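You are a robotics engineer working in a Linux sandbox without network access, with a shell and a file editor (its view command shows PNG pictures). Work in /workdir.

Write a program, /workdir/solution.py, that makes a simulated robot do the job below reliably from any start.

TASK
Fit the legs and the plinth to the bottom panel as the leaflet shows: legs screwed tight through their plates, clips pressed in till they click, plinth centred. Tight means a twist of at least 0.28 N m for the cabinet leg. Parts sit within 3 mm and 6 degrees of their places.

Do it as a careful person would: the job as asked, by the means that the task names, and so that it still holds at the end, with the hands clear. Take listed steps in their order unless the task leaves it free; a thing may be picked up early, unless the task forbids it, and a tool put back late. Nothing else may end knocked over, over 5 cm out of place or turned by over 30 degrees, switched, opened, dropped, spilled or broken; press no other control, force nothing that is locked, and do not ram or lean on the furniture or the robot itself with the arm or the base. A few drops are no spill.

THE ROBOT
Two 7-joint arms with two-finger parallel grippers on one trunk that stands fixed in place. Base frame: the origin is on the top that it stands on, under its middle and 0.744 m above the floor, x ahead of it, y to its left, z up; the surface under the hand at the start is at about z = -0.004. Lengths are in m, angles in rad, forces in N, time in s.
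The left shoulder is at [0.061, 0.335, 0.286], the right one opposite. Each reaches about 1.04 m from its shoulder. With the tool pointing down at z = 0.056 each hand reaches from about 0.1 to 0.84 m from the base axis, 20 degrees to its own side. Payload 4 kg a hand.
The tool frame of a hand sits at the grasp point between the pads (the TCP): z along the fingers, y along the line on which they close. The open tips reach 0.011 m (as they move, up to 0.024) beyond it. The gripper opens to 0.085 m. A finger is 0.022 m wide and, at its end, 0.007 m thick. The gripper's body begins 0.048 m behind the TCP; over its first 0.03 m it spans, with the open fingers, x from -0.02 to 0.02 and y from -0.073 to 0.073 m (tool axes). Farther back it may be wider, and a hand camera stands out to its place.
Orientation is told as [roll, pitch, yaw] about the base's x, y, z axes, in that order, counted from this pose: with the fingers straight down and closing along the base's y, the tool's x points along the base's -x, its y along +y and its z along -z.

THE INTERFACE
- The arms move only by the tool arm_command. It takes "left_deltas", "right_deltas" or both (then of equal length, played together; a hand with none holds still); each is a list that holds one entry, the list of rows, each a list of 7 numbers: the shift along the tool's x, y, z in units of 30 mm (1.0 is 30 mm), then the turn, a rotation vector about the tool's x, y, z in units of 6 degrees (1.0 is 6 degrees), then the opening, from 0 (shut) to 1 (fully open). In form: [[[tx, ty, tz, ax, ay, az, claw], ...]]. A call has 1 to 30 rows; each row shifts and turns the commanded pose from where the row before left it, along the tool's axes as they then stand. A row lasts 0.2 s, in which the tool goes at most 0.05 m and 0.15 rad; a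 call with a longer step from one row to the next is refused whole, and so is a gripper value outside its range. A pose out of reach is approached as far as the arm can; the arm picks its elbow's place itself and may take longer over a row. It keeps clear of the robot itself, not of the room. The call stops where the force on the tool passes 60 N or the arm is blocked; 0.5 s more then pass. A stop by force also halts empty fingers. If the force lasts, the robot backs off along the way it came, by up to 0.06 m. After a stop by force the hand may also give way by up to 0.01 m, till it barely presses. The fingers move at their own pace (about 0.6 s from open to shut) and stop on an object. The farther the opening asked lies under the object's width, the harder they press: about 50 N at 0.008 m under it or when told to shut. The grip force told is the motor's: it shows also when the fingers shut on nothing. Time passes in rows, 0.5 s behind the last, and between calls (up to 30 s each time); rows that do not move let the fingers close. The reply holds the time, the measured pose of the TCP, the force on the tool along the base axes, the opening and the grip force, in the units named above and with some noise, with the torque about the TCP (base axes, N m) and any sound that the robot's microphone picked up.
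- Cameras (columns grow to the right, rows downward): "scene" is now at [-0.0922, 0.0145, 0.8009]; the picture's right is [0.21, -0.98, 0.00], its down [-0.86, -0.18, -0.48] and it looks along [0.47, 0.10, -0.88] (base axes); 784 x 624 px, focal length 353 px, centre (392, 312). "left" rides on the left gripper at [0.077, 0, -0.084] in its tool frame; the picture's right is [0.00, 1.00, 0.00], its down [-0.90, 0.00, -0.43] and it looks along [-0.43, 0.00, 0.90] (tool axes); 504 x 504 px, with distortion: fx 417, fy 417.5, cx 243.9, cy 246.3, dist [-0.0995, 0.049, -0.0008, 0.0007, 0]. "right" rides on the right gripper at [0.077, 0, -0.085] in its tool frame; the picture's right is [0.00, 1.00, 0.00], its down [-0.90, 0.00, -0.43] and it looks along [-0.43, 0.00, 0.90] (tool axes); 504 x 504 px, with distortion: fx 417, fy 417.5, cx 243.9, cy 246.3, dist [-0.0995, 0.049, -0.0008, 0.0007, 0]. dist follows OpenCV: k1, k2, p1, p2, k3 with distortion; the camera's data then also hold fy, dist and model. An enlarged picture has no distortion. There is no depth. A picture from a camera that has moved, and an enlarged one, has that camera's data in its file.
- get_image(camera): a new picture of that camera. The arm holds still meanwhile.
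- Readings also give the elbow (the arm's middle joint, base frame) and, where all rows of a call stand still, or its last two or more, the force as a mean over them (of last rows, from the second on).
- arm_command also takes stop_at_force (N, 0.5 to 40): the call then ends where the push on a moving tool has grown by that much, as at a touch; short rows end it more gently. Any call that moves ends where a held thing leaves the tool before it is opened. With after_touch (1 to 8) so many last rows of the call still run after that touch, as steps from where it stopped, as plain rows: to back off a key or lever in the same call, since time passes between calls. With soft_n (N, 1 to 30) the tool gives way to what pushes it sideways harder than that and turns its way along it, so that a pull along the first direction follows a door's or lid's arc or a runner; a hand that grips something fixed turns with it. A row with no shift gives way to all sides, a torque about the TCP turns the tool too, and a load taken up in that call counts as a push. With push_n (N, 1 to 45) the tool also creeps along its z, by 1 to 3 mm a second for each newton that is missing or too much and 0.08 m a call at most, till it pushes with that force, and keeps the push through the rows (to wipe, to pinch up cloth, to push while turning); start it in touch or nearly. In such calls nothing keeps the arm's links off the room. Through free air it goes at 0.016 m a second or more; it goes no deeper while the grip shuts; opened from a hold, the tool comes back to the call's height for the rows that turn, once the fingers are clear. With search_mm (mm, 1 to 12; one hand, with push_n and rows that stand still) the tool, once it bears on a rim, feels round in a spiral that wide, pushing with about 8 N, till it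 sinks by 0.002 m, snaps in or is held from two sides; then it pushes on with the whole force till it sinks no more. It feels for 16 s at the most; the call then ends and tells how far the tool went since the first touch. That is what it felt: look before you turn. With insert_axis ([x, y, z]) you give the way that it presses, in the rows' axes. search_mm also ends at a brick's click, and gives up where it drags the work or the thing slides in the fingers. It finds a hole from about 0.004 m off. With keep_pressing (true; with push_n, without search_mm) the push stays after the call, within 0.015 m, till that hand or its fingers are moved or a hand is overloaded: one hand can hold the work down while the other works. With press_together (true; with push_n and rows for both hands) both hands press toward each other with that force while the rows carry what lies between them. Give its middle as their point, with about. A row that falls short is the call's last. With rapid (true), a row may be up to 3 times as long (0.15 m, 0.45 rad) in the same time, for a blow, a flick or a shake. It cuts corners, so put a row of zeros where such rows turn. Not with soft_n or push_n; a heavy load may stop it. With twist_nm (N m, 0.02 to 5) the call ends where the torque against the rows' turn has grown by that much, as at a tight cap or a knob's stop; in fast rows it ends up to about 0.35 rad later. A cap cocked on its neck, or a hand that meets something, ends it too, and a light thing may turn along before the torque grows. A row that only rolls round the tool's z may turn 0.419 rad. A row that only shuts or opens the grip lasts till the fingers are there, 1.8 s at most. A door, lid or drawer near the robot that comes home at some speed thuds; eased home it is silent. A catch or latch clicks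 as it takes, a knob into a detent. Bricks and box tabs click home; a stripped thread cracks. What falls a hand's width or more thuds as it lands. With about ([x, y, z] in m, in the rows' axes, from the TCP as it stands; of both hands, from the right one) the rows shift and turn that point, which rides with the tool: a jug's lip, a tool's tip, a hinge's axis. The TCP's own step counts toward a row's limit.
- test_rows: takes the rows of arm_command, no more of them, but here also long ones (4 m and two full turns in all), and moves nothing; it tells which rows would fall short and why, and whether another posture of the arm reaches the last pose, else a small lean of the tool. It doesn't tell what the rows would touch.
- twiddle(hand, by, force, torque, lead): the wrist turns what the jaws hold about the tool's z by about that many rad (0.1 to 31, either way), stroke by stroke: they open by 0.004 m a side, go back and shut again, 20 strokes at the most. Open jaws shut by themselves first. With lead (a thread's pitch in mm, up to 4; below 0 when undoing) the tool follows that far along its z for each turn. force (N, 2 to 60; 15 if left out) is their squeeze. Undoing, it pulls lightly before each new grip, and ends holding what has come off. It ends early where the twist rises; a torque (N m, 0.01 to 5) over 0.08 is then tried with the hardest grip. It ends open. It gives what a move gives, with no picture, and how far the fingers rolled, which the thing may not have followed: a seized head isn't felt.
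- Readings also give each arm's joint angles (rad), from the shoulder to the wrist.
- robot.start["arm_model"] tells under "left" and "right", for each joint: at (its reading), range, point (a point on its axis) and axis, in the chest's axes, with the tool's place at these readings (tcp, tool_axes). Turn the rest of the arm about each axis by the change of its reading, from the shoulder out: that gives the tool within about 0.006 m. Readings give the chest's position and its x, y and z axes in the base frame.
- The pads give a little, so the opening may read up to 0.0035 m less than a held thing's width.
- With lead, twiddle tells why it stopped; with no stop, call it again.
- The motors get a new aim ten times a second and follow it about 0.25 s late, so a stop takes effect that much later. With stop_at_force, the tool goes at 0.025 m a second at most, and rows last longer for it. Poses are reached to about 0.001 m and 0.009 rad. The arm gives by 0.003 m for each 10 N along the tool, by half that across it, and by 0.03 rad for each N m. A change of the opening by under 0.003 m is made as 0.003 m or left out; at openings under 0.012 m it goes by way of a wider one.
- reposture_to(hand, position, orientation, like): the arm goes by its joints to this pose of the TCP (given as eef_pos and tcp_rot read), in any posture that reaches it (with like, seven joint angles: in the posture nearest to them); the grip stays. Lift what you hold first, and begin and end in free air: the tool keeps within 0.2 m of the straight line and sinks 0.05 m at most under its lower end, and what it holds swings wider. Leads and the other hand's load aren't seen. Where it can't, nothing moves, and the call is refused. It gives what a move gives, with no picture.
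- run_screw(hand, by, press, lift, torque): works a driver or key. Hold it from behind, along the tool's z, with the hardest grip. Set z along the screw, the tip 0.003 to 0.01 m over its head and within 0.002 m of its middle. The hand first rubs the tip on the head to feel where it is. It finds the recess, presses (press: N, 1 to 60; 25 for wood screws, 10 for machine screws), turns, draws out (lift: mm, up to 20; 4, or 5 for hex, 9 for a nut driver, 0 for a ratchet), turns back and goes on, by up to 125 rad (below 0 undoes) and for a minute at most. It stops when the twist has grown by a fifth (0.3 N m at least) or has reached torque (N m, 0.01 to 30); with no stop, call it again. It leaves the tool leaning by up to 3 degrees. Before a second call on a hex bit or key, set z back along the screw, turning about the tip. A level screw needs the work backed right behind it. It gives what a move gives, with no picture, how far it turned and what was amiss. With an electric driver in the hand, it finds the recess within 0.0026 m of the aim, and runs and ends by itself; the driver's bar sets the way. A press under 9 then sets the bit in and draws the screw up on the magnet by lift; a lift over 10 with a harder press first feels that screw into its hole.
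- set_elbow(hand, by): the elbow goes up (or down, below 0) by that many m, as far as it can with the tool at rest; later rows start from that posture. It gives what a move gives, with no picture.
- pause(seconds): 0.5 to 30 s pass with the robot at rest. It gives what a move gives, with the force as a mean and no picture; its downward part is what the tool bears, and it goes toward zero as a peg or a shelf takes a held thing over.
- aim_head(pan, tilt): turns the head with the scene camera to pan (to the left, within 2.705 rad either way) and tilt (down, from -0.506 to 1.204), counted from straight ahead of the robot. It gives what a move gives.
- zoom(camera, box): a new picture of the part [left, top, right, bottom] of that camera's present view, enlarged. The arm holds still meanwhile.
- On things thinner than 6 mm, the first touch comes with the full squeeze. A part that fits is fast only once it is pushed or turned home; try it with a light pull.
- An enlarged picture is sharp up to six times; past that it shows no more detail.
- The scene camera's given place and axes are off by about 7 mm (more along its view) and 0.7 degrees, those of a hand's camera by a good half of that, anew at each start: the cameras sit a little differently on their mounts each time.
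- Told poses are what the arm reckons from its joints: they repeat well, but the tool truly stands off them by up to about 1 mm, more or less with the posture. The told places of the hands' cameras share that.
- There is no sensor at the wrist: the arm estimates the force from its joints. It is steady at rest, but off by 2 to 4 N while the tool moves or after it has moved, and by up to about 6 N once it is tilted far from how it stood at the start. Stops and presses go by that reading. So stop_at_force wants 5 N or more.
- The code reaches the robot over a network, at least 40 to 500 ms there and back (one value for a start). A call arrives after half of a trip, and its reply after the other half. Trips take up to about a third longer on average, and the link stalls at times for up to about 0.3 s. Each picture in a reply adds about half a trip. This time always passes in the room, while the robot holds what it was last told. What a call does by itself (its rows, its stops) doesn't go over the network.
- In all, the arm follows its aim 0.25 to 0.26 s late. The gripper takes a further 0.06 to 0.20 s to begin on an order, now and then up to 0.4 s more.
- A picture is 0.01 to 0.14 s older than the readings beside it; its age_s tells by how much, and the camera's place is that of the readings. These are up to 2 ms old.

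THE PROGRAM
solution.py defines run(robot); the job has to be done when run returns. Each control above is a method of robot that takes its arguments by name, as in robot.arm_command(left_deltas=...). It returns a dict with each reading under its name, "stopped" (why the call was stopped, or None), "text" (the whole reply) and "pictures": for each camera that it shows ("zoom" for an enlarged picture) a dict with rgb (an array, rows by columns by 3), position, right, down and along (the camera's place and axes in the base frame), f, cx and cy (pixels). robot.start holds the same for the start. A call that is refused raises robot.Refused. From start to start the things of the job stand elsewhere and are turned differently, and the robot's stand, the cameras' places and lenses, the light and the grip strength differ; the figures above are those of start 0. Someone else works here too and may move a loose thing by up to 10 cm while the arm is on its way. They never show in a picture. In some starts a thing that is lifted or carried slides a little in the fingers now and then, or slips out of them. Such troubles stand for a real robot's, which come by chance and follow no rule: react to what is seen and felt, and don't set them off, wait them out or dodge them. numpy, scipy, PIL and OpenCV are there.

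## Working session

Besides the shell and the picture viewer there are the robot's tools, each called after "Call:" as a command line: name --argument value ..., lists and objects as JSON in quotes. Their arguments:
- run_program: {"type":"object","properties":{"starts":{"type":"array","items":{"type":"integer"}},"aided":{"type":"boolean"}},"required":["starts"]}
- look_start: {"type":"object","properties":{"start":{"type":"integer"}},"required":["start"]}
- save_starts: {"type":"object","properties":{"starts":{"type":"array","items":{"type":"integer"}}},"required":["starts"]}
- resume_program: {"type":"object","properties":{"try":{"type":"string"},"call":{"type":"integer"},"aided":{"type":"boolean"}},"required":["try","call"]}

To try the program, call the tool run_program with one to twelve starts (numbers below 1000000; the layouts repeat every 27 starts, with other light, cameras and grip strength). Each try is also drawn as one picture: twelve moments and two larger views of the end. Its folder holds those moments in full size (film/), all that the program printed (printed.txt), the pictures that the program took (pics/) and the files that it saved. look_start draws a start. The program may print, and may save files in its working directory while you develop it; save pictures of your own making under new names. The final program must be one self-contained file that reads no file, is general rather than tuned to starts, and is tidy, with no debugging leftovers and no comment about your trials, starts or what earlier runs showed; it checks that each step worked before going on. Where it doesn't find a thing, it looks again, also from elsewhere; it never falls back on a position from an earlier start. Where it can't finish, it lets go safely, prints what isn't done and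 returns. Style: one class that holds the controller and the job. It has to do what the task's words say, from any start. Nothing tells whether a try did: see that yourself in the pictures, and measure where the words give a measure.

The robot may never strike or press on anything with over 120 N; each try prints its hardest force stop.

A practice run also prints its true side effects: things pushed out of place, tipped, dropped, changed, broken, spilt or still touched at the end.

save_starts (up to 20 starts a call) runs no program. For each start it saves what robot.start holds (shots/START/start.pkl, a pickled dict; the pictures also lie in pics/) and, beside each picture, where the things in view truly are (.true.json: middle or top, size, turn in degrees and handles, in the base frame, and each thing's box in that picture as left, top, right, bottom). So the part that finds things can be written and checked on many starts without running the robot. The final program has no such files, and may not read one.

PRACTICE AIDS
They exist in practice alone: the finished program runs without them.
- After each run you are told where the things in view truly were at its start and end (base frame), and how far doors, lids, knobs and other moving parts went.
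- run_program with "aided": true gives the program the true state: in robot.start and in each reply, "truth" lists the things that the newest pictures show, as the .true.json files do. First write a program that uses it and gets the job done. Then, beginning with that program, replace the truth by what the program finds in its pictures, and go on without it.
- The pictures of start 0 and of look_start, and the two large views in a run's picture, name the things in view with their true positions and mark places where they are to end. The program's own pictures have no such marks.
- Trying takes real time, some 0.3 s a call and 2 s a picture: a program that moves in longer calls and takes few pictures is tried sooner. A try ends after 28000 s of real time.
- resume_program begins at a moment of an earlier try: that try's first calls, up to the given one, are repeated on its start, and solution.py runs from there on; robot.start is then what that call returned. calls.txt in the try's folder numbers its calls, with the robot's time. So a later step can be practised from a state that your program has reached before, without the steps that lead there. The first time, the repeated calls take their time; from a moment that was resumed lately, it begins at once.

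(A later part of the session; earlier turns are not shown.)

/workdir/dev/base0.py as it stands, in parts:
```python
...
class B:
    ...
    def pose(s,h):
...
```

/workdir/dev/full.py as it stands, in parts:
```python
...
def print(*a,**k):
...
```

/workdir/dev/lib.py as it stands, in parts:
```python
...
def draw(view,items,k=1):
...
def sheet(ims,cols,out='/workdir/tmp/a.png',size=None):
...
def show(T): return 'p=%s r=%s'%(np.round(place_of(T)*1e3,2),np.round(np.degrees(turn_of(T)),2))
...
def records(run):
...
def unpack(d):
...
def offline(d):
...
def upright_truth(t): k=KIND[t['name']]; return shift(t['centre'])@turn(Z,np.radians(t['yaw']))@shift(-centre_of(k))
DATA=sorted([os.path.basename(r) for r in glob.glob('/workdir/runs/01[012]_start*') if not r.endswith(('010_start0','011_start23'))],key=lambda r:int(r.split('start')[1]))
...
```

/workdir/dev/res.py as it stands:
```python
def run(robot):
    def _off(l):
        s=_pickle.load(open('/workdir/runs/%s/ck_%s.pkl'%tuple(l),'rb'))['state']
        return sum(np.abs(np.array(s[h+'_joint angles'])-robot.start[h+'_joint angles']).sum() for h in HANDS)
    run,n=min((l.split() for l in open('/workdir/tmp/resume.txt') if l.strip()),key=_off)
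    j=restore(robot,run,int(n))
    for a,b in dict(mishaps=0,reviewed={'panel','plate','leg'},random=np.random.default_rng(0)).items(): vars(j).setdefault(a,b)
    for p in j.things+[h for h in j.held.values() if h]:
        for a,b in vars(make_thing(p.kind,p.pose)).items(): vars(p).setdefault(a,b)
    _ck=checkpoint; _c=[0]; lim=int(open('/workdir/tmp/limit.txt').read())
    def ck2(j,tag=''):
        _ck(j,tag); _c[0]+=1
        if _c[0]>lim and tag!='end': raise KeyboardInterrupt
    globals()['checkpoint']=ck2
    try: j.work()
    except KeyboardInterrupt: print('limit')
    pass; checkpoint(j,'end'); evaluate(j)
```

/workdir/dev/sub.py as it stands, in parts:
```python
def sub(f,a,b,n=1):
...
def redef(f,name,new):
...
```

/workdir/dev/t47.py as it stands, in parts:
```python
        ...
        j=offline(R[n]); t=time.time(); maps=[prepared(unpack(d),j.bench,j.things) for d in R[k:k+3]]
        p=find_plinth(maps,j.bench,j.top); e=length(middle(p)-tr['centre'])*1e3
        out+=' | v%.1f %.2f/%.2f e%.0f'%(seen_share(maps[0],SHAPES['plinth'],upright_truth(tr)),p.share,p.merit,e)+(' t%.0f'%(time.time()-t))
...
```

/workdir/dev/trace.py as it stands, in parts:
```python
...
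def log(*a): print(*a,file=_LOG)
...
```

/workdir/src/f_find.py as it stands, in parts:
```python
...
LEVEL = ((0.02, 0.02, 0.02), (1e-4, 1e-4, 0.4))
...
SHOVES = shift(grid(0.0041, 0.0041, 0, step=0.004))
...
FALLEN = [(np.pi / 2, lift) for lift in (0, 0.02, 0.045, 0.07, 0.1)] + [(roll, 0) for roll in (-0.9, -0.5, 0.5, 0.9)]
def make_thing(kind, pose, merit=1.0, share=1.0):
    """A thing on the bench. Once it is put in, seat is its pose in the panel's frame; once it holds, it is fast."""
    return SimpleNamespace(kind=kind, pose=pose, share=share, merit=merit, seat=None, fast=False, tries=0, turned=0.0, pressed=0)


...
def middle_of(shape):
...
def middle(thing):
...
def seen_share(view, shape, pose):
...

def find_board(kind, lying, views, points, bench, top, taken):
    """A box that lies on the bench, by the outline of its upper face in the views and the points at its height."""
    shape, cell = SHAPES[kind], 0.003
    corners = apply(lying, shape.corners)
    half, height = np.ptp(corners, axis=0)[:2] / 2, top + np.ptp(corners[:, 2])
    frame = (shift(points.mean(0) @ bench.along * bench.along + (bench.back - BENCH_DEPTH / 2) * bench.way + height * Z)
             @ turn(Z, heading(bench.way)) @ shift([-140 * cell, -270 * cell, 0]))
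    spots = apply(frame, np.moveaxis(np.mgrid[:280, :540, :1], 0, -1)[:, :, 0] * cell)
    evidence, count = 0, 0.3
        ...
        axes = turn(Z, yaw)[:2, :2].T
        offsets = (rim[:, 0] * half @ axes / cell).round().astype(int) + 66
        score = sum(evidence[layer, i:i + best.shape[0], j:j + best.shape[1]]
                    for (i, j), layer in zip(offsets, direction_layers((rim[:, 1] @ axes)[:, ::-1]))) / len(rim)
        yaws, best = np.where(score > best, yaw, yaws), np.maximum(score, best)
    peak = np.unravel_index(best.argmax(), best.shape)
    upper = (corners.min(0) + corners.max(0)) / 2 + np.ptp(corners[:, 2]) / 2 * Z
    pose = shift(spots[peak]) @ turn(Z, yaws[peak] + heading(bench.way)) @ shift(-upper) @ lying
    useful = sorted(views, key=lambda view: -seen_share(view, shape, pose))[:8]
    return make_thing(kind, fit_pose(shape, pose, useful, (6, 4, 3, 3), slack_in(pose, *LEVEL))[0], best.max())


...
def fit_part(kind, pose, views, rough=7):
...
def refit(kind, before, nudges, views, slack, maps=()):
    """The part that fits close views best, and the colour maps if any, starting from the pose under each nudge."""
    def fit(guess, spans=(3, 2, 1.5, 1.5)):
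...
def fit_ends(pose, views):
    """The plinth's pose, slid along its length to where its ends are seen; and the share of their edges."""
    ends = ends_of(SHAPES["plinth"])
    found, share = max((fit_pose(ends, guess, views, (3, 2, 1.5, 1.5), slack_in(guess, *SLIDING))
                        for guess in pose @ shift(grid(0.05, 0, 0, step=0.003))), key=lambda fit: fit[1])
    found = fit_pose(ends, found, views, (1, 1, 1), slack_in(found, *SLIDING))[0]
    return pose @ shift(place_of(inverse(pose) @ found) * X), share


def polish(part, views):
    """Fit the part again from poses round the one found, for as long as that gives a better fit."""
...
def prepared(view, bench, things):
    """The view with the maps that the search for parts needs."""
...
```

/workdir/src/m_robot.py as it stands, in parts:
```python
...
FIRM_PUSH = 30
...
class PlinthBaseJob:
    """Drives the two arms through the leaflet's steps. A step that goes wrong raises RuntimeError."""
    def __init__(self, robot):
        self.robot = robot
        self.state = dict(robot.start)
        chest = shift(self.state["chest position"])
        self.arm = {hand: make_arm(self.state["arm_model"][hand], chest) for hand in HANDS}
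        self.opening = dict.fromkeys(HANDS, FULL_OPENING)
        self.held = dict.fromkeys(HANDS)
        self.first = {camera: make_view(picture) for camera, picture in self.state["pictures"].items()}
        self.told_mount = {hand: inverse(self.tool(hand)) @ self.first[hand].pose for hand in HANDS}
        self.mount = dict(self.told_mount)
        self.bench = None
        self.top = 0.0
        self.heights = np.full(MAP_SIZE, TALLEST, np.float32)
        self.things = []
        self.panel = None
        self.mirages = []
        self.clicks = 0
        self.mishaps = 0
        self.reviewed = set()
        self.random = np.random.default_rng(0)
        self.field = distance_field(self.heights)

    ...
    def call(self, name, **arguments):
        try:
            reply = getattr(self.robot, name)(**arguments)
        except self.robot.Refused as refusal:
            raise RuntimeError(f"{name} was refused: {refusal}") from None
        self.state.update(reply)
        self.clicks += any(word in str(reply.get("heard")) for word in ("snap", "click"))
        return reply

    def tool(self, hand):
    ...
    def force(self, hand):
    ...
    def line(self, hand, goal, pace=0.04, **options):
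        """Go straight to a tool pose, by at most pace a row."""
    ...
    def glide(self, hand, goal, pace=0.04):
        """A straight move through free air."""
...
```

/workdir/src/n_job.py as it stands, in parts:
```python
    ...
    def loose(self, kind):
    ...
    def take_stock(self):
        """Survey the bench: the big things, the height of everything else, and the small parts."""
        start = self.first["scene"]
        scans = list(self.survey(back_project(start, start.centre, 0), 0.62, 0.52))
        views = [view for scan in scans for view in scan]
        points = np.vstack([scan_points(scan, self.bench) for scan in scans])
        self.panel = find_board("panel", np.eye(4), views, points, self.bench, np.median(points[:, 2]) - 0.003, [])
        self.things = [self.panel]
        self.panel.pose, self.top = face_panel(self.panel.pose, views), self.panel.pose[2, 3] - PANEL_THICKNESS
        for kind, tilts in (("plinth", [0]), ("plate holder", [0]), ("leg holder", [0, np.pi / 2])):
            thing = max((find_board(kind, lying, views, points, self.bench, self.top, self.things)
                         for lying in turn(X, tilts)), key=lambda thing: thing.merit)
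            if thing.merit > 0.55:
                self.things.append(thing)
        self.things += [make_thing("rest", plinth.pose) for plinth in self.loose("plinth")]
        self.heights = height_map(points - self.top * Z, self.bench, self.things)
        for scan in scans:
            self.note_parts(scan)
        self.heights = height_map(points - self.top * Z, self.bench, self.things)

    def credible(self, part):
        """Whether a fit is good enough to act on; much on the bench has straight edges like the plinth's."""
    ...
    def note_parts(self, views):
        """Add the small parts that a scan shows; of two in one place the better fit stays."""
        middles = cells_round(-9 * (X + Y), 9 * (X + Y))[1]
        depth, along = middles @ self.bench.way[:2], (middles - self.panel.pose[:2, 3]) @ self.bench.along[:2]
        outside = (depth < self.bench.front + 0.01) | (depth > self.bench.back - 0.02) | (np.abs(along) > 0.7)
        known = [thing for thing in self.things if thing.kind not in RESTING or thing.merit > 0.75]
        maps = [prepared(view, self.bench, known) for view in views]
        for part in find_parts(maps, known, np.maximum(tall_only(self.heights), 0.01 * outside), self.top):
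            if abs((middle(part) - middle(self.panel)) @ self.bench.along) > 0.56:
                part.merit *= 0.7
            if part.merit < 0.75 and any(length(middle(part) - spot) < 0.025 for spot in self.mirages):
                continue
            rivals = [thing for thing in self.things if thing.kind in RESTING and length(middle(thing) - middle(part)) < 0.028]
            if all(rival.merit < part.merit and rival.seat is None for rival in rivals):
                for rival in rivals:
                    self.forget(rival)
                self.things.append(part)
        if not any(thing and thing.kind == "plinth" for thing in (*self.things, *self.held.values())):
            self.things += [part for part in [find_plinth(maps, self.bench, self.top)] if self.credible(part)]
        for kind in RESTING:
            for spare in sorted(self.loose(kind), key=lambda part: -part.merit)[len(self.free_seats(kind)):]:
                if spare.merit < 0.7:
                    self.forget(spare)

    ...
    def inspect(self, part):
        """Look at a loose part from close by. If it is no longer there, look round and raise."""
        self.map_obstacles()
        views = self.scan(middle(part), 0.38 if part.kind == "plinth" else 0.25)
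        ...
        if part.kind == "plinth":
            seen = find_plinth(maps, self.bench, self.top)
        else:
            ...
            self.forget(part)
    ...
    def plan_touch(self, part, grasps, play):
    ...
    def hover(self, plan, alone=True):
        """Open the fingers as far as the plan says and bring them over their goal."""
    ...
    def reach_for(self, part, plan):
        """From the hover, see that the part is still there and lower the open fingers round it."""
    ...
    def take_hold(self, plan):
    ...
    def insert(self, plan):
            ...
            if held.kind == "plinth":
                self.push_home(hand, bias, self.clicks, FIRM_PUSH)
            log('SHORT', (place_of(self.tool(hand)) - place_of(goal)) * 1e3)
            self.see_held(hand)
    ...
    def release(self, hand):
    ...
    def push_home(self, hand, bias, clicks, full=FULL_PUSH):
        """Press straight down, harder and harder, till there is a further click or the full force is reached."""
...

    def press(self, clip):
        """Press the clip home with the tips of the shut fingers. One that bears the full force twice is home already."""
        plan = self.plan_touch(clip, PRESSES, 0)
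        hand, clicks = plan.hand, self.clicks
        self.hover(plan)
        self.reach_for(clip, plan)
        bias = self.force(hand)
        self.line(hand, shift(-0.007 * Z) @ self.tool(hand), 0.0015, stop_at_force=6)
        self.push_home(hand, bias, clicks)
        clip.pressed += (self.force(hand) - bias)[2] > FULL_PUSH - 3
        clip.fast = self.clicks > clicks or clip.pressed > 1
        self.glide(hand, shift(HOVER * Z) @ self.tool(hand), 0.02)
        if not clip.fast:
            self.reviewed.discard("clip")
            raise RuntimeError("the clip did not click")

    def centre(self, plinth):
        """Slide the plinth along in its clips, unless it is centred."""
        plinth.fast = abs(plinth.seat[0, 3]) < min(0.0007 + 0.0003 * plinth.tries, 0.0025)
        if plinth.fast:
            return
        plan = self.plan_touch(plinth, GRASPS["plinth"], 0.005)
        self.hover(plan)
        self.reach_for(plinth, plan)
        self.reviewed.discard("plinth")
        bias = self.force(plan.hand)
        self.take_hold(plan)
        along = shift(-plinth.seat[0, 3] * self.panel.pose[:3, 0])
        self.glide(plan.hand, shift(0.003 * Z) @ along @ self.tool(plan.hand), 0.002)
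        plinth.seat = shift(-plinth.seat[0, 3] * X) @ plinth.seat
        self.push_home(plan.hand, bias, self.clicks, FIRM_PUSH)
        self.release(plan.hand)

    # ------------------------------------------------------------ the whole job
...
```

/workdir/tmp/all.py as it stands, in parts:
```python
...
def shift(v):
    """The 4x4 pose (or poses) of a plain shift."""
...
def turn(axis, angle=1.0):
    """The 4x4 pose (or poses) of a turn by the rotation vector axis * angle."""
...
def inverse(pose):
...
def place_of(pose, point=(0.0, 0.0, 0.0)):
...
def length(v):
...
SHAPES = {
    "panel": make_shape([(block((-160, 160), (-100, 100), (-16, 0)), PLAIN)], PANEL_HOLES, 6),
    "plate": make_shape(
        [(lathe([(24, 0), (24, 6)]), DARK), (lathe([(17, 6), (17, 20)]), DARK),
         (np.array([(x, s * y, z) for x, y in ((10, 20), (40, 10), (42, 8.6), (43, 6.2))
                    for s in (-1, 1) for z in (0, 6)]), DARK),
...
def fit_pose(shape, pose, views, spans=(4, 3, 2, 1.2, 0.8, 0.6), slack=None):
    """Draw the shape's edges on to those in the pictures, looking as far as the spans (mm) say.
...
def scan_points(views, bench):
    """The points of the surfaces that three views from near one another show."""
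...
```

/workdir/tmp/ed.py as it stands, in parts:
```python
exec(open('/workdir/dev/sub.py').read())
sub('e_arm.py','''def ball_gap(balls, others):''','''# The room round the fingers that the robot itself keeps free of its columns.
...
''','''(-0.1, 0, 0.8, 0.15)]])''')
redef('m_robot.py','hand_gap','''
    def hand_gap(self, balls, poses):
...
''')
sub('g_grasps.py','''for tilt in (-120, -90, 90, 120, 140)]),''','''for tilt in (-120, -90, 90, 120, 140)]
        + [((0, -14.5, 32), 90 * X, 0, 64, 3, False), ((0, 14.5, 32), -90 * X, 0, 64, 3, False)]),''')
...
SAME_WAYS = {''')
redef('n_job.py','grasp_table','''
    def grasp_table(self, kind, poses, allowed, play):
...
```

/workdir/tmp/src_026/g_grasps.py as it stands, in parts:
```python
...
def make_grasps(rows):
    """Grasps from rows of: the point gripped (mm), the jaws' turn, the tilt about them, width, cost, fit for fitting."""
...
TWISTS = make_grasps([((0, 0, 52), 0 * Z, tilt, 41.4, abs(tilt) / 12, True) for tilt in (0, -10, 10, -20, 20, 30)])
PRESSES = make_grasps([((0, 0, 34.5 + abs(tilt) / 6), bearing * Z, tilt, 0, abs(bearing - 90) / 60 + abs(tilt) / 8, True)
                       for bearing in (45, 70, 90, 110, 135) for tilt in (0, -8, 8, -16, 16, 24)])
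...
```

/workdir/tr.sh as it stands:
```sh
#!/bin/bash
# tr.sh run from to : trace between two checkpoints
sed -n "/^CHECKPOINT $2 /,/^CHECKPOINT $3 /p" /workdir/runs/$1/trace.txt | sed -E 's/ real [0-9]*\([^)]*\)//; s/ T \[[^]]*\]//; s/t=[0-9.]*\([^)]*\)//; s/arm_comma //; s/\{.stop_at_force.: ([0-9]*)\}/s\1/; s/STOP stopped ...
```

```bash
cd /workdir && python3 - <<'EOF'
exec(open('dev/sub.py').read())
redef('n_job.py','press','''
    def press(self, clip):
        """Press the clip home, by turns in a grip that sets it square and with the tips of the shut fingers."""
        gripped = clip.tries % 2
        plan = self.plan_touch(clip, CLIP_HOLDS if gripped else PRESSES, 0.004 * gripped)
        hand, clicks, square = plan.hand, self.clicks, clip.pose @ plan.same @ plan.grasp
        self.hover(plan)
        self.reach_for(clip, plan)
        if gripped:
            self.take_hold(plan)
            self.glide(hand, shift(place_of(self.tool(hand) - square)) @ square)
        bias = self.force(hand)
        self.line(hand, shift(-0.013 * Z) @ self.tool(hand), 0.0015, stop_at_force=6)
        self.push_home(hand, bias, clicks)
        down = not gripped and (square - self.tool(hand))[2, 3] > 0.005
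        # A clip that is down on the panel and yields to no push was home already.
        clip.fast = self.clicks > clicks or (down and clip.tries > 3)
        self.release(hand)
        if not clip.fast:
            clip.seat = clip.seat if gripped or down else None
            self.reviewed.discard("clip")
            raise RuntimeError("the clip did not click")

    def bed_down(self, hand, bias):
        """Press the plinth on to the floors of its clips, and harder if one of them has sprung out."""
        self.push_home(hand, bias, self.clicks, FIRM_PUSH)
        if self.sprung:
            self.push_home(hand, bias, self.clicks)
''')
sub('n_job.py','''                self.push_home(hand, bias, self.clicks, FIRM_PUSH)
            log(''','''                self.bed_down(hand, bias)
            log(''')
sub('n_job.py','''        self.push_home(plan.hand, bias, self.clicks, FIRM_PUSH)
        self.release(plan.hand)
''','''        self.bed_down(plan.hand, bias)
        self.release(plan.hand)
        if self.sprung:
            raise RuntimeError("a clip has sprung out under the plinth")
''')
sub('n_job.py','''0.0003 * plinth.tries, 0.0025)''','''0.0003 * plinth.tries, 0.0025) and not self.sprung''')
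sub('m_robot.py','''        self.clicks += any(word in str(reply.get("heard")) for word in ("snap", "click"))
''','''        heard = str(reply.get("heard"))
        clicks = heard.count("snap") + heard.count("click")
        self.clicks, self.sprung = self.clicks + clicks, max(self.sprung + heard.count("pop") - clicks, 0)
''')
sub('m_robot.py','''        self.clicks = 0
''','''        self.clicks = 0
        self.sprung = 0
''')
sub('f_find.py',', turned=0.0, pressed=0)',', turned=0.0)')
sub('g_grasps.py','''PRESSES = make_grasps([((0, 0, 34.5 +''','''CLIP_HOLDS = make_grasps([((0, 0, 17), bearing * Z, tilt, width, abs(tilt) / 30 + bearing / 90, True)
                          for bearing, width in ((0, 19), (90, 34)) for tilt in range(-40, 61, 10)])
PRESSES = make_grasps([((0, 0, 40.5 +''')
sub('/workdir/dev/res.py',"dict(mishaps=0,","dict(mishaps=0,sprung=0,")
EOF
echo 12 > tmp/limit.txt; ./build.sh dev/trace.py dev/res.py; ./ev.sh 026_start48 | grep -n "clip" | head -12 | cut -c1-150; ./ev.sh 026_start44 | head -1;  grep -n "view\|^>" runs/026_start44/trace.txt | sed -n 10,40p | cut -c1-60 | paste -sd'|' | sed 's/pics[^|]*//g; s/  */ /g'
```

```text
32:756 clip @0.172,0.518 0.59/1.07 pick l 1.6/1.6
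33:770 clip insert (0.9 -0.8 5.7) (-0.0 -0.9 6.2) (0.8 0.3 1.3)
34:802 clip @0.434,1.038 0.62/1.08 pick l 7.3/17.1
35:818 clip [inf 10 None] set_down
36:826 clip @0.4,0.072 0.62/1.09 pick r 0.9/6.4
37:843 clip [inf 9 6] hand_over
38:854 clip insert (-0.1 -0.0 -1.9)
39:870 clip review
40:877 clip press !! the clip did not click
41:900 clip review
42:906 clip press !! the clip did not click
43:929 clip review
#0 plate
15: view 8 scene find_wall |18:> scan [ 0.383 -0.004 0.03 ] 0.52|20: view 9 left scan |22: view 10 left scan |24: view 11 left scan |25:> scan [ 0.294 -0.446 0.03 ] 0.52|27: view 12 right scan |29: view 13 right scan |31: view 14 right scan |32:> scan [0.172 0.421 0.03 ] 0.52|34: view 15 left scan |36: view 16 left scan |38: view 17 left scan |39:> scan [0.54 0.498 0.03 ] 0.52|41: view 18 left scan |43: view 19 left scan |45: view 20 left scan |46:> scan [ 0.687 -0.365 0.03 ] 0.52|48: view 21 right scan |50: view 22 right scan |52: view 23 right scan |53:> scan [0.041 0.276 0.03 ] 0.52|56: view 24 left scan |58: view 25 left scan |60: view 26 left scan |61:> scan [0.293 0.001 0.032] 0.36|63: view 27 left scan |65: view 28 left scan |67: view 29 left scan |70:> advance plate|71:> pick plate
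```

```bash
cd /workdir && cat dev/t35.py; cat tmp/stock_new.txt | cut -c1-170 | head -40; sed -n 60,100p dev/lib.py
```

```text
# offline take_stock on recorded surveys
exec(open('dev/lib.py').read()); log=lambda *a:None
if len(sys.argv)>2: exec(''.join(open(f).read() for f in sorted(glob.glob(sys.argv[2]+'/*.py'))))
runs=DATA+[os.path.basename(r) for r in sorted(glob.glob('runs/02[03]_*')) if len(glob.glob(r+'/ck_*'))>3]
for run in runs[int(sys.argv[1])::2]:
    R=records(run)[9:]; S=[]
    for i in range(0,len(R)-2,3):
        if R[i]['parts'] or R[i]['pose'][2,3]<0.36: break
        S.append([unpack(d) for d in R[i:i+3]])
    j=offline(R[0]); j.survey=lambda *a:iter(S); t=time.time(); j.take_stock(); t=time.time()-t
    T={}
    for x in all_truth(run)*(run in DATA)+[x for d in R[:3*len(S)] for x in d['truth'] or []]:
        if KIND.get(x['name']) in RESTING and 'centre' in x and all(length(np.array(x['centre'])-c)>0.012 for c in T): T[tuple(x['centre'])]=KIND[x['name']]
    P=[p for p in j.things if p.kind in RESTING]; out=[]; good=[]
    for c,k in T.items():
        p=min([p for p in P if p.kind==k],key=lambda p:length(middle(p)-c),default=None)
        if p is None or length(middle(p)-c)>0.025: out.append('MISS %s %s'%(k,c[:2]))
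        else:
            P=[q for q in P if q is not p]; good.append(p)
            if length(middle(p)-c)>0.008 or p.merit<0.7: out.append('%s %.2f/%.2f e%.0f'%(k,p.share,p.merit,length(middle(p)-c)*1e3))
    print(run[1:3]+run[9:],len(T),'t%.0f'%t,' '.join(out),'| false',' '.join('%s%.2f/%.2f'%(p.kind[0],p.share,p.merit) for p in P),flush=True)
110 10 t25 plate 0.66/0.94 e9 | false 
114 10 t18  | false 
119 10 t18  | false 
1112 10 t20  | false 
1115 10 t24 plate 0.65/0.96 e9 leg 0.50/0.85 e11 | false 
1118 10 t16 leg 0.62/0.85 e8 leg 0.64/0.71 e11 | false 
1120 10 t15  | false 
1122 10 t13 leg 0.59/0.82 e9 | false 
1124 10 t16 plate 0.62/0.91 e14 plate 0.62/0.93 e14 leg 0.43/0.66 e13 clip 0.55/0.78 e9 | false 
202 10 t24  | false 
209 10 t15 plate 0.49/0.84 e9 leg 0.65/0.77 e8 | false 
231 10 t15  | false 
233 10 t18 MISS plate (0.549, 0.052) | false p0.33/0.35
237 10 t17  | false 
122 10 t23  | false 
115 10 t18 plate 0.63/1.08 e8 leg 0.48/0.70 e5 | false 
1010 10 t18 plate 0.69/1.04 e9 plate 0.73/1.15 e14 | false 
1214 10 t23  | false 
1116 10 t18 MISS leg (0.027, -0.499) | false 
1019 10 t17  | false 
1021 10 t18  | false 
1223 10 t23  | false 
2012 10 t19 clip 0.58/0.83 e10 | false 
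2023 10 t19  | false 
230 10 t18 plate 0.65/0.94 e8 plate 0.59/0.96 e9 | false 
2325 10 t22 leg 0.51/0.66 e5 leg 0.51/0.64 e3 | false 
236 10 t15  | false 
238 10 t19  | false 
    for f in glob.glob('/workdir/shots/%d/pics/*.true.json'%(int(run.split('start')[1])%27)): tr+=json.load(open(f))['things']
    return list({(t['name'],tuple(t['centre'])):t for t in tr if 'centre' in t}.values())
def world(run,seated=('plate','leg')):
    "an offline job with the recorded stock, the given kinds already in their seats"
    import copy
    if '_W' not in globals(): globals()['_W']=pickle.load(open('/workdir/tmp/worlds.pkl','rb'))
    j=offline(records(run)[9]); j.things,j.heights,j.top=copy.deepcopy(_W[run]); j.panel=j.things[0]
    j.top=[x for x in all_truth(run) if x['name']=='bottom panel'][0]['foot_top_z'][0]; j.panel.pose[2,3]=j.top+0.016
    for kind in RESTING:
        for p in sorted(j.loose(kind),key=lambda p:-p.merit)[len(SEATS[kind]):]: j.forget(p)
    for p in j.things:
        if p.kind in RESTING:
            if p.kind=='leg': p.pose=rolled_level(p.pose)
            sunk=j.top-apply(p.pose,SHAPES[p.kind].corners)[:,2].min(); p.pose=shift(sunk*(sunk>-0.006)*Z)@p.pose
    for kind in seated:
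        for p,s in zip(j.loose(kind),SEATS[kind]): p.seat=s; p.fast=True
    j.move_panel(j.panel.pose); return j
def top_view(j,k=400,label=''):
    H=j.heights.copy()
    for p in j.things: stamp(H,SHAPES[p.kind],shift(-j.top*Z)@p.pose)
    b=j.bench; u=place_of(j.panel.pose)@b.along
    im=map_image(H,b,u,(),k); at=lambda c:(int((u+0.75-c@b.along)*k),int((b.back-c@b.way)*k))
    for a in j.arm.values(): cv2.circle(im,at(a.points[0]),int(0.05*k),(255,255,255),-1)
    cv2.circle(im,at(0*X),int(0.05*k),(128,128,128),-1)
    for c in apply(j.panel.pose,CLIP_SEATS): cv2.circle(im,at(c),4,(0,0,255),-1)
    for p in j.loose('clip'): cv2.arrowedLine(im,at(middle(p)),at(middle(p)+0.06*p.pose[:3,2]),(0,0,255),2,tipLength=0.3)
    cv2.putText(im,label,(4,20),0,0.7,(255,255,255),2); return im
def why_not(j,hand,tool,width,play):
    near=length(place_of(tool,-0.31*Z)-j.arm[hand].points[1])
    if tool[2,2]>-0.3 or abs(tool[2,1])>0.53: return ' '
    balls=np.vstack([hand_balls(width+2*play),hand_balls(width)[PAD_BALLS]]); balls[:,3]+=0.004*(balls[:,3]>0.01)
    B=carried_balls(balls,tool[None])
    if field_gap(j.field,B-[0,0,j.top,0]).min()<0: return 't'
    if ball_gap(B,MAST_BALLS)[0]<0: return 'm'
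    if j.room_gap(B)[0]<0: return '_' if (B[0,:,2]-B[0,:,3]).min()<j.top+0.001 else 'w'
    if j.hand_gap(balls,tool[None])[0]<0: return 'c'
    if near>0.73: return 'f'
    if near<0.23: return 'n'
    path=np.stack([lifted(tool,HOVER),tool])[None]
    c=j.best_posture(hand,path)[1][0]
    if c<np.inf: return str(min(int(c),9))
```

Call:
resume_program --try "026_start48" --call 870 --aided true

```text
start 48: the program ran to its end; ended at 1512 s after 67 calls; force stops 0; side effects: none; picture: runs/029_start48/film.png
truly, at the start (base frame, m): bottom panel middle [0.36, 0.556, 0.004], turned -96.0 degrees; leg plate middle [0.233, 0.887, 0.01], turned 2.0 degrees; leg plate middle [0.591, 0.55, 0.01], turned -70.0 degrees; leg plate middle [0.148, 0.742, 0.01], turned -111.0 degrees; leg plate middle [0.312, 0.982, 0.01], turned 12.0 degrees; plinth board middle [0.514, 0.58, 0.04], turned -96.0 degrees; cabinet leg middle [0.214, 0.281, 0.012], turned 130.0 degrees; cabinet leg middle [0.464, 0.223, 0.012], turned -8.0 degrees; cabinet leg middle [0.49, 0.36, 0.012], turned 119.0 degrees; cabinet leg middle [0.172, 0.133, 0.012], turned -134.0 degrees; plinth clip middle [0.424, 1.044, 0.005], turned -129.0 degrees; leg holder middle [0.328, 0.258, 0.071], turned -96.0 degrees; plinth rest middle [0.514, 0.58, 0.009], turned -96.0 degrees; bush plate middle [0.294, -0.065, 0.002], turned -96.0 degrees; jig fence middle [0.373, -0.129, 0.003], turned -96.0 degrees; plate holder middle [0.407, 0.853, 0.003], turned -96.0 degrees
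truly, at the end (base frame, m): bottom panel middle [0.363, 0.555, 0.004], turned -98.0 degrees; leg plate middle [0.331, 0.682, 0.017], turned 82.0 degrees; leg plate middle [0.296, 0.442, 0.017], turned -99.0 degrees; leg plate middle [0.395, 0.428, 0.017], turned -98.0 degrees; leg plate middle [0.43, 0.668, 0.018], turned 82.0 degrees; plinth board middle [0.276, 0.568, 0.054], turned -99.0 degrees; cabinet leg middle [0.297, 0.451, 0.047], turned -78.0 degrees; cabinet leg middle [0.429, 0.658, 0.048], turned 84.0 degrees; cabinet leg middle [0.396, 0.437, 0.047], turned -63.0 degrees; cabinet leg middle [0.33, 0.673, 0.047], turned 78.0 degrees; plinth clip middle [0.269, 0.518, 0.02], turned -98.0 degrees; plinth clip middle [0.284, 0.617, 0.02], turned 81.0 degrees; leg holder middle [0.328, 0.258, 0.071], turned -96.0 degrees; bush plate middle [0.294, -0.065, 0.002], turned -96.0 degrees; jig fence middle [0.373, -0.129, 0.003], turned -96.0 degrees; leaflet middle [0.629, 0.256, 0.128], turned -96.0 degrees
Trying again: the plinth has slid in the fingers
All parts are fitted.
EVAL  plate xy0.7 z1 leg xy1.3 z1 clip xy1.2 z0 plinth xy0.8 z0
```

```bash
cd /workdir && ./tr.sh 029_start48 877 9999 | head -22 | cut -c1-90; python3 - <<'EOF'
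exec(open('dev/sub.py').read())
redef('f_find.py','find_plinth','''
def find_plinth(views, points, bench, top):
    """The best match for the plinth: on edge as in its rest, or else fallen on to something."""
    shape, found = SHAPES["plinth"], []
    for roll, lift in [(0, 0.006)] * 3 + FALLEN:
        guess = find_board("plinth", turn(X, roll), views, points, bench, top + lift, [] if roll else found).pose
        useful = sorted(views, key=lambda view: -seen_share(view, shape, guess))[:3]
        part = fit_part("plinth", guess, useful, 10) if roll else refit("plinth", guess, SHOVES, useful, LEVEL, useful)
        found.append(polish(part, useful) if roll and part.merit > 0.5 else part)
        if found[-1].merit > 0.95:
            break
    part = max(found, key=lambda other: other.merit)
    if part.pose[2, 2] < 0:
        part.pose = part.pose @ shift(2 * middle_of(shape)) @ turn(Y, np.pi)
    part.pose = fit_ends(part.pose, sorted(views, key=lambda view: -seen_share(view, shape, part.pose))[:3])[0]
    return part
''')
sub('f_find.py','''def find_board(''','''def best_views(views, shape, pose, count):
    return sorted(views, key=lambda view: -seen_share(view, shape, pose))[:count]


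def find_board(''')
sub('f_find.py','''    useful = sorted(views, key=lambda view: -seen_share(view, shape, pose))[:8]
''','''    useful = best_views(views, shape, pose, 8)
''')
sub('f_find.py','''sorted(views, key=lambda view: -seen_share(view, shape, guess))[:3]''','best_views(views, shape, guess, 3)')
sub('f_find.py','''sorted(views, key=lambda view: -seen_share(view, shape, part.pose))[:3]''','best_views(views, shape, part.pose, 3)')
sub('n_job.py','''        for kind, tilts in (("plinth", [0]), ("plate holder", [0]), ("leg holder", [0, np.pi / 2])):
''','''        plinth = find_plinth([prepared(view, self.bench, self.things) for view in views], points, self.bench, self.top)
        if self.credible(plinth):
            self.things += [plinth, make_thing("rest", plinth.pose)]
        for kind, tilts in (("plate holder", [0]), ("leg holder", [0, np.pi / 2])):
''')
sub('n_job.py','''        self.things += [make_thing("rest", plinth.pose) for plinth in self.loose("plinth")]
''','')
sub('n_job.py','''            self.things += [part for part in [find_plinth(maps, self.bench, self.top)] if self.credible(part)]
''','''            plinth = find_plinth(maps, scan_points(views, self.bench), self.bench, self.top)
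            self.things += [plinth] if self.credible(plinth) else []
''')
sub('n_job.py','seen = find_plinth(maps, self.bench, self.top)','seen = find_plinth(maps, scan_points(views, self.bench), self.bench, self.top)')
EOF
cat > dev/t49.py <<'EOF'
# plinth in the survey
exec(open('dev/lib.py').read()); log=lambda *a:None
runs=DATA+[os.path.basename(r) for r in sorted(glob.glob('runs/02[0356]_*')) if len(glob.glob(r+'/ck_*'))>3]
PlinthBaseJob.note_parts=lambda *a:None
_f=find_plinth; L=[]
def find_plinth(*a):
    t=time.time(); L.append(_f(*a)); L[-1].t=time.time()-t; return L[-1]
for run in runs[int(sys.argv[1])::2]:
    R=records(run)[9:]; S=[]
    for i in range(0,len(R)-2,3):
        if R[i]['parts'] or R[i]['pose'][2,3]<0.36: break
        S.append([unpack(d) for d in R[i:i+3]])
    j=offline(R[0]); j.survey=lambda *a:iter(S); j.take_stock(); p=L[-1]
    T={x['name']:x for d in R[:3*len(S)] for x in d['truth'] or []}
    print(run[1:3]+run[9:],'%.2f/%.2f e%.0f t%.0f'%(p.share,p.merit,length(middle(p)-T['plinth board']['centre'])*1e3,p.t),*['%s%.0f'%(k[0],min([length(middle(q)-T[k]['centre'])*1e3 for q in j.loose(k)] or [-1])) for k in('plate holder','leg holder')],flush=True)
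EOF
export OMP_NUM_THREADS=1; (python3 dev/t49.py 0 > tmp/p0.txt 2>&1 &) ; python3 dev/t49.py 1 > tmp/p1.txt 2>&1; sleep 15; cat tmp/p0.txt tmp/p1.txt | paste -sd'|'
```

```text
CHECKPOINT 877 clip
#878  l p [0.3892 0.5623 0.2814] F [0.8 0.4 1.4] w 0.0269 0.1   
view 3 left look_at
before grasp p=(-0.4 -1.0 -0.0) r=(-0.0 -0.0 1.2) 0.73
#881  l p [0.2844 0.6173 0.0818] F [1.7 0.8 0.9] w 0.0269 0.1   
view 4 left look_at
before grasp p=(-0.5 -1.0 -0.0) r=(0.0 -0.0 1.3) 0.71
#883  l p [0.285 0.6181 0.0479] F [1.0 -0.3 1.4] w 0.0269 0.1 s9  
#884  l p [0.285 0.6182 0.0479] F [1.0 -0.4 1.5] w 0.0189 85.0   
#885  l p [0.2851 0.6181 0.0479] F [1.6 -0.4 1.4] w 0.0189 84.4   
#886  l p [0.2851 0.6182 0.0479] F [0.9 0.1 1.9] w 0.0189 84.7 s6 STOP 
#887  l p [0.2851 0.6183 0.0478] F [-0.4 -1.4 11.1] w 0.0189 84.8   
#888  l p [0.285 0.6183 0.0477] F [-0.4 -1.6 17.9] w 0.0189 84.8   
#889  l p [0.2849 0.6184 0.0476] F [-0.7 -2.0 24.7] w 0.0189 84.9   
#890  l p [0.2847 0.6179 0.0468] F [0.3 -4.9 30.9] w 0.0189 84.8   {'heard': 'snap'}
#891  l p [0.2845 0.6177 0.0467] F [1.5 -0.5 0.8] w 0.0262 0.1   
#892  l p [0.2827 0.617 0.1087] F [1.5 0.5 -0.2] w 0.0262 0.1   
CHECKPOINT 892 plinth
#895  l p [0.4987 0.6076 0.3052] F [0.8 -1.2 0.6] w 0.0851 0.2   
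view 5 left scan
#897  l p [0.4719 0.5614 0.3026] F [1.8 -1.1 1.0] w 0.0851 0.0   
view 6 left scan
110 0.62/0.93 e5 t11 p4 l3|Traceback (most recent call last):|  File "/workdir/dev/t49.py", line 15, in <module>|    print(run[1:3]+run[9:],'%.2f/%.2f e%.0f t%.0f'%(p.share,p.merit,length(middle(p)-T['plinth board']['centre'])*1e3,p.t),*['%s%.0f'%(k[0],min([length(middle(q)-T[k]['centre'])*1e3 for q in j.loose(k)] or [-1])) for k in('plate holder','leg holder')],flush=True)|                                                                                                                                                                  ~^^^|KeyError: 'plate holder'|122 0.74/1.09 e4 t1 p2 l3|Traceback (most recent call last):|  File "/workdir/dev/t49.py", line 15, in <module>|    print(run[1:3]+run[9:],'%.2f/%.2f e%.0f t%.0f'%(p.share,p.merit,length(middle(p)-T['plinth board']['centre'])*1e3,p.t),*['%s%.0f'%(k[0],min([length(middle(q)-T[k]['centre'])*1e3 for q in j.loose(k)] or [-1])) for k in('plate holder','leg holder')],flush=True)|                                                                                                                                                                  ~^^^|KeyError: 'plate holder'
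```

```bash
cd /workdir && sed -i "s/for k in('plate holder','leg holder')\]/for k in('plate holder','leg holder') if k in T]/" dev/t49.py; export OMP_NUM_THREADS=1; python3 dev/t49.py 0 > tmp/p0.txt 2>&1 & python3 dev/t49.py 1 > tmp/p1.txt 2>&1; wait; cat tmp/p0.txt tmp/p1.txt | cut -c1-80 | paste -sd'|'
```

```text
110 0.62/0.93 e5 t11 p4 l3|114 0.71/1.02 e2 t1|119 0.77/0.93 e4 t13 l4|1112 0.72/1.13 e1 t1 l3|1115 0.78/1.19 e3 t1 l1|1118 0.79/1.11 e1 t1 p1 l1|1120 0.71/1.01 e3 t1 p4 l4|1122 0.79/1.20 e3 t1 p1 l2|1124 0.71/0.99 e3 t1 l2|202 0.75/1.10 e4 t1 p2 l3|209 0.66/0.78 e3 t10 p2|231 0.77/0.86 e3 t10|233 0.73/1.17 e2 t1 p1 l2|237 0.75/1.19 e3 t1 l1|2531 0.80/1.03 e3 t1 p2 l2|2537 0.83/1.17 e1 t1 p2 l2|2540 0.79/1.14 e1 t1 l1|2542 0.82/0.98 e2 t1 l2|2644 0.75/1.02 e1 t2 p2 l2|2646 0.69/0.96 e3 t1 l4|2648 0.63/1.07 e4 t1 p3 l3|2659 0.47/0.70 e214 t12 p1 l2|122 0.74/1.09 e4 t1 p2 l3|115 0.62/1.05 e1 t1 l2|1010 0.78/0.95 e1 t1 p2 l2|1214 0.77/1.21 e3 t1|1116 0.78/0.90 e2 t10 l1|1019 0.83/0.93 e1 t11 p1 l2|1021 0.83/0.96 e2 t1 p0 l1|1223 0.76/1.17 e1 t1 p1|2012 0.69/1.09 e2 t1 l3|2023 0.64/0.75 e1 t12 p1|230 0.57/0.87 e4 t9 p3 l4|2325 0.68/0.86 e2 t10 l2|236 0.81/0.90 e2 t10 l2|238 0.71/1.00 e1 t1 p2 l1|2532 0.63/0.73 e3 t11 l2|2538 0.70/1.10 e1 t1 l1|2541 0.74/1.13 e1 t1 p2 l2|2643 0.63/1.00 e3 t1 p2 l2|2645 0.76/1.19 e2 t1 p3 l2|2647 0.66/0.74 e38 t10 p2 l1|2658 0.77/1.20 e2 t1 l0
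```

```bash
cd /workdir && cat > dev/t50.py <<'EOF'
exec(open('dev/lib.py').read()); log=lambda *a:None
PlinthBaseJob.note_parts=lambda *a:None
_r=refit; ims=[]
def refit(kind,guess,n,views,*a):
    p=_r(kind,guess,n,views,*a); e=length(place_of(guess,middle_of(SHAPES['plinth']))-T['plinth board']['centre'])
    print(' guess e%.0f'%(e*1e3),'%.2f %.2f'%(p.share,p.merit),show(inverse(upright_truth(T['plinth board']))@p.pose),[round(seen_share(v,SHAPES['plinth'],p.pose),2) for v in views])
    if e<0.06: ims.extend(draw(v,[(SHAPES['plinth'],p.pose)]) for v in views[:2])
    return p
for run in ['026_start59','026_start47','025_start32']:
    R=records(run)[9:]; S=[]
    for i in range(0,len(R)-2,3):
        if R[i]['parts'] or R[i]['pose'][2,3]<0.36: break
        S.append([unpack(d) for d in R[i:i+3]])
    T={x['name']:x for d in R[:3*len(S)] for x in d['truth'] or []}; print(run,T['plinth board']['centre'])
    j=offline(R[0]); j.survey=lambda *a:iter(S); j.take_stock()
sheet(ims,4,size=350)
EOF
export OMP_NUM_THREADS=1; python3 dev/t50.py
```

```text
026_start59 [0.398, 0.239, 0.035]
 guess e2 0.58 0.69 p=[ 0.46  0.09 -0.55] r=[ -0.    -0.   179.93] [np.float64(1.0), np.float64(1.0), np.float64(1.0)]
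 guess e228 0.24 0.26 p=[186.56 145.01  -1.11] r=[  0.    -0.   175.19] [np.float64(0.6), np.float64(0.78), np.float64(0.61)]
 guess e229 0.26 0.51 p=[187.8  115.54  -9.84] r=[  0.     0.   175.01] [np.float64(0.98), np.float64(0.65), np.float64(0.61)]
026_start47 [0.503, 0.617, 0.034]
 guess e1 0.66 0.74 p=[-1.05  0.59  0.93] r=[  -0.     -0.   -179.64] [np.float64(1.0), np.float64(1.0), np.float64(0.94)]
 guess e275 0.19 0.21 p=[270.52  60.81  13.92] r=[  0.    -0.   175.15] [np.float64(1.0), np.float64(1.0), np.float64(0.99)]
 guess e38 0.31 0.21 p=[35.44 -9.11 -1.34] r=[  -0.      0.   -179.56] [np.float64(1.0), np.float64(1.0), np.float64(1.0)]
025_start32 [0.398, 0.239, 0.035]
 guess e3 0.63 0.73 p=[-0.58 -2.31 -1.14] r=[  0.     0.   179.95] [np.float64(1.0), np.float64(1.0), np.float64(0.96)]
 guess e220 0.19 0.17 p=[176.82 130.56   5.78] r=[ -0.    -0.   174.49] [np.float64(1.0), np.float64(1.0), np.float64(1.0)]
 guess e333 0.17 0.16 p=[298.14 146.43  10.43] r=[ -0.     0.   179.57] [np.float64(1.0), np.float64(0.99), np.float64(0.82)]
```

View /workdir/tmp/a.png

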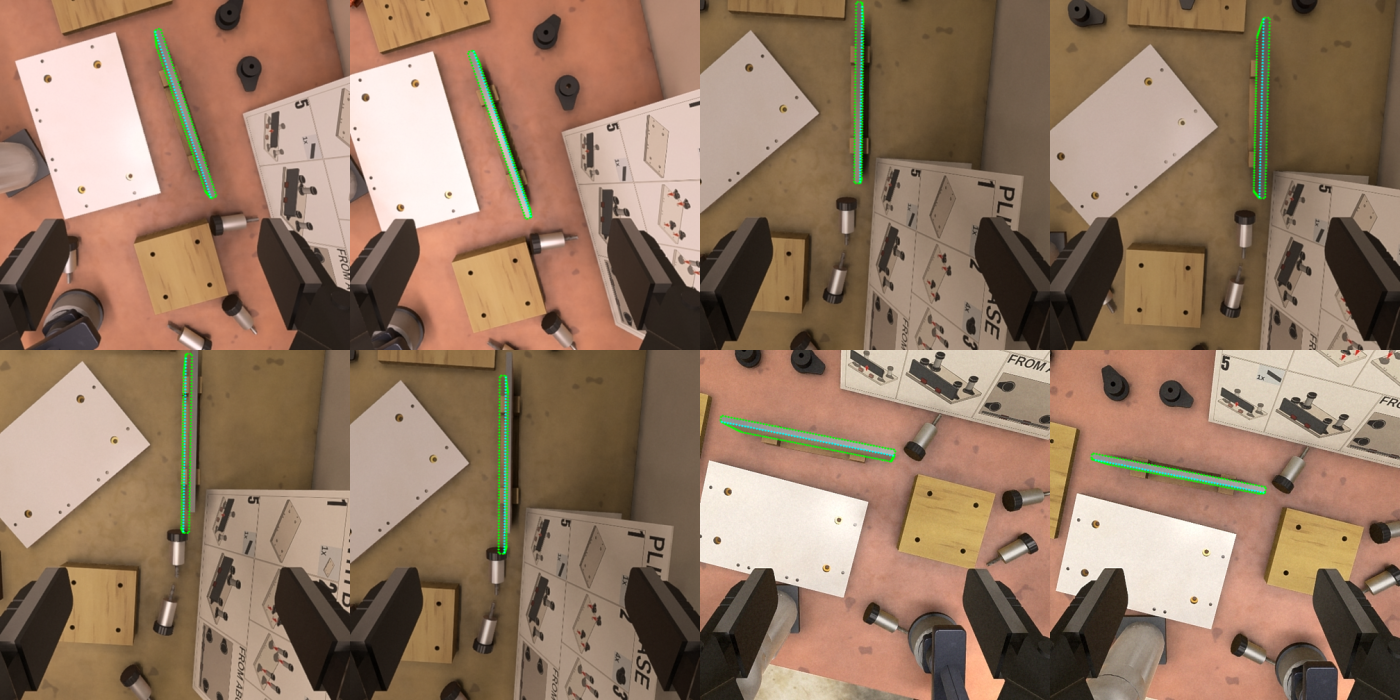

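```bash
cd /workdir && python3 - <<'EOF'
exec(open('dev/sub.py').read())
sub('f_find.py','''        useful = best_views(views, shape, guess, 3)
        part = fit_part("plinth", guess, useful, 10) if roll else refit("plinth", guess, SHOVES, useful, LEVEL, useful)
        found.append(polish(part, useful) if roll and part.merit > 0.5 else part)
        if found[-1].merit > 0.95:
''','''        useful = best_views(views, shape, guess, 5)
        if roll:
            part = polish(fit_part("plinth", guess, useful, 10), useful)
        else:
            part = refit("plinth", guess, SHOVES, useful, LEVEL, useful)
            part.merit *= 0.3 + np.mean([seen_share(view, shape, part.pose) for view in useful])
        found.append(part)
        if part.merit > 1:
''')
sub('f_find.py','''step=0.003))), key=lambda fit: fit[1])
    found = fit_pose(ends''','''step=0.003))),
                       key=lambda fit: fit[1] - 4 * length(place_of(fit[0] - pose)))
    found = fit_pose(ends''')
sub('/workdir/dev/t47.py','find_plinth(maps,j.bench','find_plinth(maps,scan_points(maps,j.bench),j.bench')
EOF
export OMP_NUM_THREADS=1; (python3 dev/t49.py 0; python3 dev/t47.py 0) > tmp/p0.txt 2>&1 & (python3 dev/t49.py 1; python3 dev/t47.py 1) > tmp/p1.txt 2>&1; wait; cat tmp/p0.txt tmp/p1.txt | grep -v '|' | cut -d' ' -f1-3 | awk '{split($2,a,"/"); e=substr($3,2)+0; if(a[2]<1.05||e>5) print}' | paste -sd'|';  cat tmp/p0.txt tmp/p1.txt | grep '|' | sed -E 's/ t[0-9]+//g'
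```

```text
1120 0.57/0.99 e3|209 0.62/0.95 e4|233 0.66/0.88 e2|2531 0.74/1.03 e3|2644 0.72/0.94 e1|2646 0.58/0.77 e5|2659 0.62/0.96 e1|1116 0.64/0.97 e4|230 0.61/1.04 e4|2532 0.69/0.93 e3|2538 0.65/0.99 e1|2645 0.67/0.98 e2|2647 0.60/0.76 e2
31 | v1.0 0.77/1.27 e1 | v0.9 0.80/1.32 e3 | v0.6 0.56/0.54 e614 | v0.0 0.50/0.68 e375 | v0.0 0.37/0.59 e840
37 | v1.0 0.73/1.44 e0 | v1.0 0.83/1.42 e1 | v0.0 0.65/0.72 e705 | v0.0 0.31/0.51 e620 | v0.2 0.57/0.58 e192
40 | v1.0 0.84/1.56 e2 | v0.9 0.80/1.61 e1 | v0.6 0.40/0.43 e600 | v0.0 0.47/0.70 e398 | v0.0 0.20/0.32 e609
42 | v1.0 0.83/1.55 e2 | v0.9 0.74/1.27 e2 | v0.1 0.46/0.70 e376 | v0.2 0.51/0.44 e621 | v0.0 0.34/0.39 e588
46 | v1.0 0.73/1.23 e0 | v1.0 0.69/1.08 e3 | v0.0 0.21/0.46 e669 | v0.0 0.56/0.53 e653 | v0.5 0.55/0.60 e212
38 | v1.0 0.79/1.45 e1 | v1.0 0.70/1.43 e1 | v0.0 0.17/0.37 e243 | v0.0 0.54/0.45 e753 | v0.0 0.47/0.41 e622
41 | v1.0 0.81/1.48 e2 | v1.0 0.74/1.49 e1 | v0.2 0.58/0.65 e730 | v0.0 0.72/0.90 e284 | v0.1 0.47/0.71 e369
43 | v1.0 0.71/1.23 e2 | v1.0 0.63/1.30 e3 | v0.0 0.62/0.57 e762 | v0.6 0.49/0.72 e263 | v0.4 0.43/0.19 e235
45 | v1.0 0.77/1.52 e2 | v1.0 0.76/1.36 e2 | v0.0 0.37/0.57 e241 | v0.0 0.55/0.62 e732 | v0.2 0.53/0.38 e627
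47 | v1.0 0.77/1.26 e1 | v0.9 0.66/0.94 e2 | v0.6 0.69/0.69 e636 | v0.0 0.33/0.45 e753 | v0.0 0.53/0.76 e315
58 | v1.0 0.78/1.36 e1 | v1.0 0.77/1.56 e2 | v0.4 0.43/0.56 e574 | v0.0 0.47/0.70 e374 | v0.0 0.42/0.40 e744
```

```bash
cd /workdir && python3 - <<'EOF'
exec(open('dev/sub.py').read())
sub('n_job.py','''        if self.credible(plinth):
            self.things += [plinth, make_thing''','''        if plinth.merit > 0.6:
            self.things += [plinth, make_thing''')
EOF
echo 20 > tmp/limit.txt; ./build.sh dev/trace.py dev/res.py
```

```text
(no output)
```

Call:
resume_program --try "026_start59" --call 642 --aided true

```text
start 59: the program ran to its end; ended at 1520 s after 179 calls; force stops 0; side effects: none; picture: runs/030_start59/film.png
truly, at the start (base frame, m): bottom panel middle [0.228, 0.318, -0.001], turned -105.0 degrees; leg plate middle [0.596, 0.681, 0.005], turned -42.0 degrees; leg plate middle [0.551, 0.252, 0.005], turned -116.0 degrees; leg plate middle [0.574, 0.37, 0.005], turned 27.0 degrees; leg plate middle [0.618, 0.517, 0.005], turned -54.0 degrees; plinth board middle [0.398, 0.239, 0.035], turned -101.0 degrees; cabinet leg middle [0.3, -0.173, 0.007], turned -48.0 degrees; cabinet leg middle [0.051, 0.11, 0.007], turned -108.0 degrees; cabinet leg middle [0.385, 0.01, 0.007], turned -105.0 degrees; cabinet leg middle [0.179, -0.153, 0.007], turned 154.0 degrees; plinth clip middle [0.456, 0.7, 0.0], turned 58.0 degrees; plinth clip middle [0.282, 0.615, 0.0], turned 106.0 degrees; leaflet middle [0.549, -0.035, 0.123], turned -104.0 degrees; leg holder middle [0.246, -0.01, 0.011], turned -104.0 degrees; plate holder middle [0.407, 0.568, -0.002], turned -104.0 degrees; plinth rest middle [0.398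, 0.239, 0.004], turned -101.0 degrees
truly, at the end (base frame, m): bottom panel middle [0.263, 0.291, -0.001], turned -104.0 degrees; leg plate middle [0.184, 0.185, 0.012], turned -104.0 degrees; leg plate middle [0.341, 0.397, 0.012], turned 75.0 degrees; leg plate middle [0.244, 0.421, 0.013], turned 76.0 degrees; leg plate middle [0.281, 0.16, 0.013], turned -104.0 degrees; plinth board middle [0.177, 0.312, 0.049], turned -104.0 degrees; cabinet leg middle [0.242, 0.412, 0.042], turned -17.0 degrees; cabinet leg middle [0.186, 0.195, 0.042], turned 0.0 degrees; cabinet leg middle [0.339, 0.387, 0.042], turned -149.0 degrees; cabinet leg middle [0.283, 0.17, 0.042], turned -122.0 degrees; plinth clip middle [0.19, 0.361, 0.015], turned 76.0 degrees; plinth clip middle [0.165, 0.264, 0.015], turned 76.0 degrees; plinth rest middle [0.397, 0.239, 0.004], turned -101.0 degrees; leg holder middle [0.246, -0.01, 0.011], turned -104.0 degrees; leaflet middle [0.549, -0.035, 0.123], turned -104.0 degrees; plate holder middle [0.407, 0.568, -0.002], turned -104.0 degrees
Trying again: the fingers did not close on the part
All parts are fitted.
EVAL  plate xy1.5 z1 leg xy1.5 z1 clip xy0.6 z0 plinth xy0.7 z0
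```

```bash
cd /workdir; ./ev.sh 030_start59 | cut -c1-150; grep "^shift\|^slide\|^panel" runs/030_start59/trace.txt | head -30
```

```text
#642 clip shift_panel
669 clip @0.274,0.612 0.62/0.95 pick l 7.4/16.4 !! the fingers did not close on the part
684 clip @0.45,0.703 0.69/1.02 pick l 1.3/11.2
699 clip [inf 15 12] hand_over
710 clip insert (1.2 0.2 0.1)
726 clip @0.274,0.612 0.65/0.96 pick l 2.4/11.1
743 clip [inf 13 9] hand_over
757 clip insert (0.2 0.5 0.9)
773 plinth @0.398,0.238 0.77/1.30 pick r 1.8/2.1
790 plinth insert (1.5 0.1 -0.3)
812 plinth review
820 plinth centre
820 end EVAL  plate xy1.5 z1 leg xy1.5 z1 clip xy0.6 z0 plinth xy0.7
shift 4.313196036989341 p=(15.0 40.0 -0.0) r=(0.0 -0.0 2.9)
slide 2.3 0.24530796970339183
panel p=(2.7 -0.3 -0.1) r=(0.0 0.0 0.1) 0.85
panel p=(0.3 -0.1 -2.3) r=(0.0 0.0 -0.0) 0.79
panel p=(-2.4 0.0 -0.2) r=(0.0 -0.0 -0.4) 0.80
panel p=(0.5 0.2 0.4) r=(0.0 -0.0 -0.0) 0.64
panel p=(-2.1 -1.0 1.6) r=(-0.0 0.0 -0.1) 0.98
```

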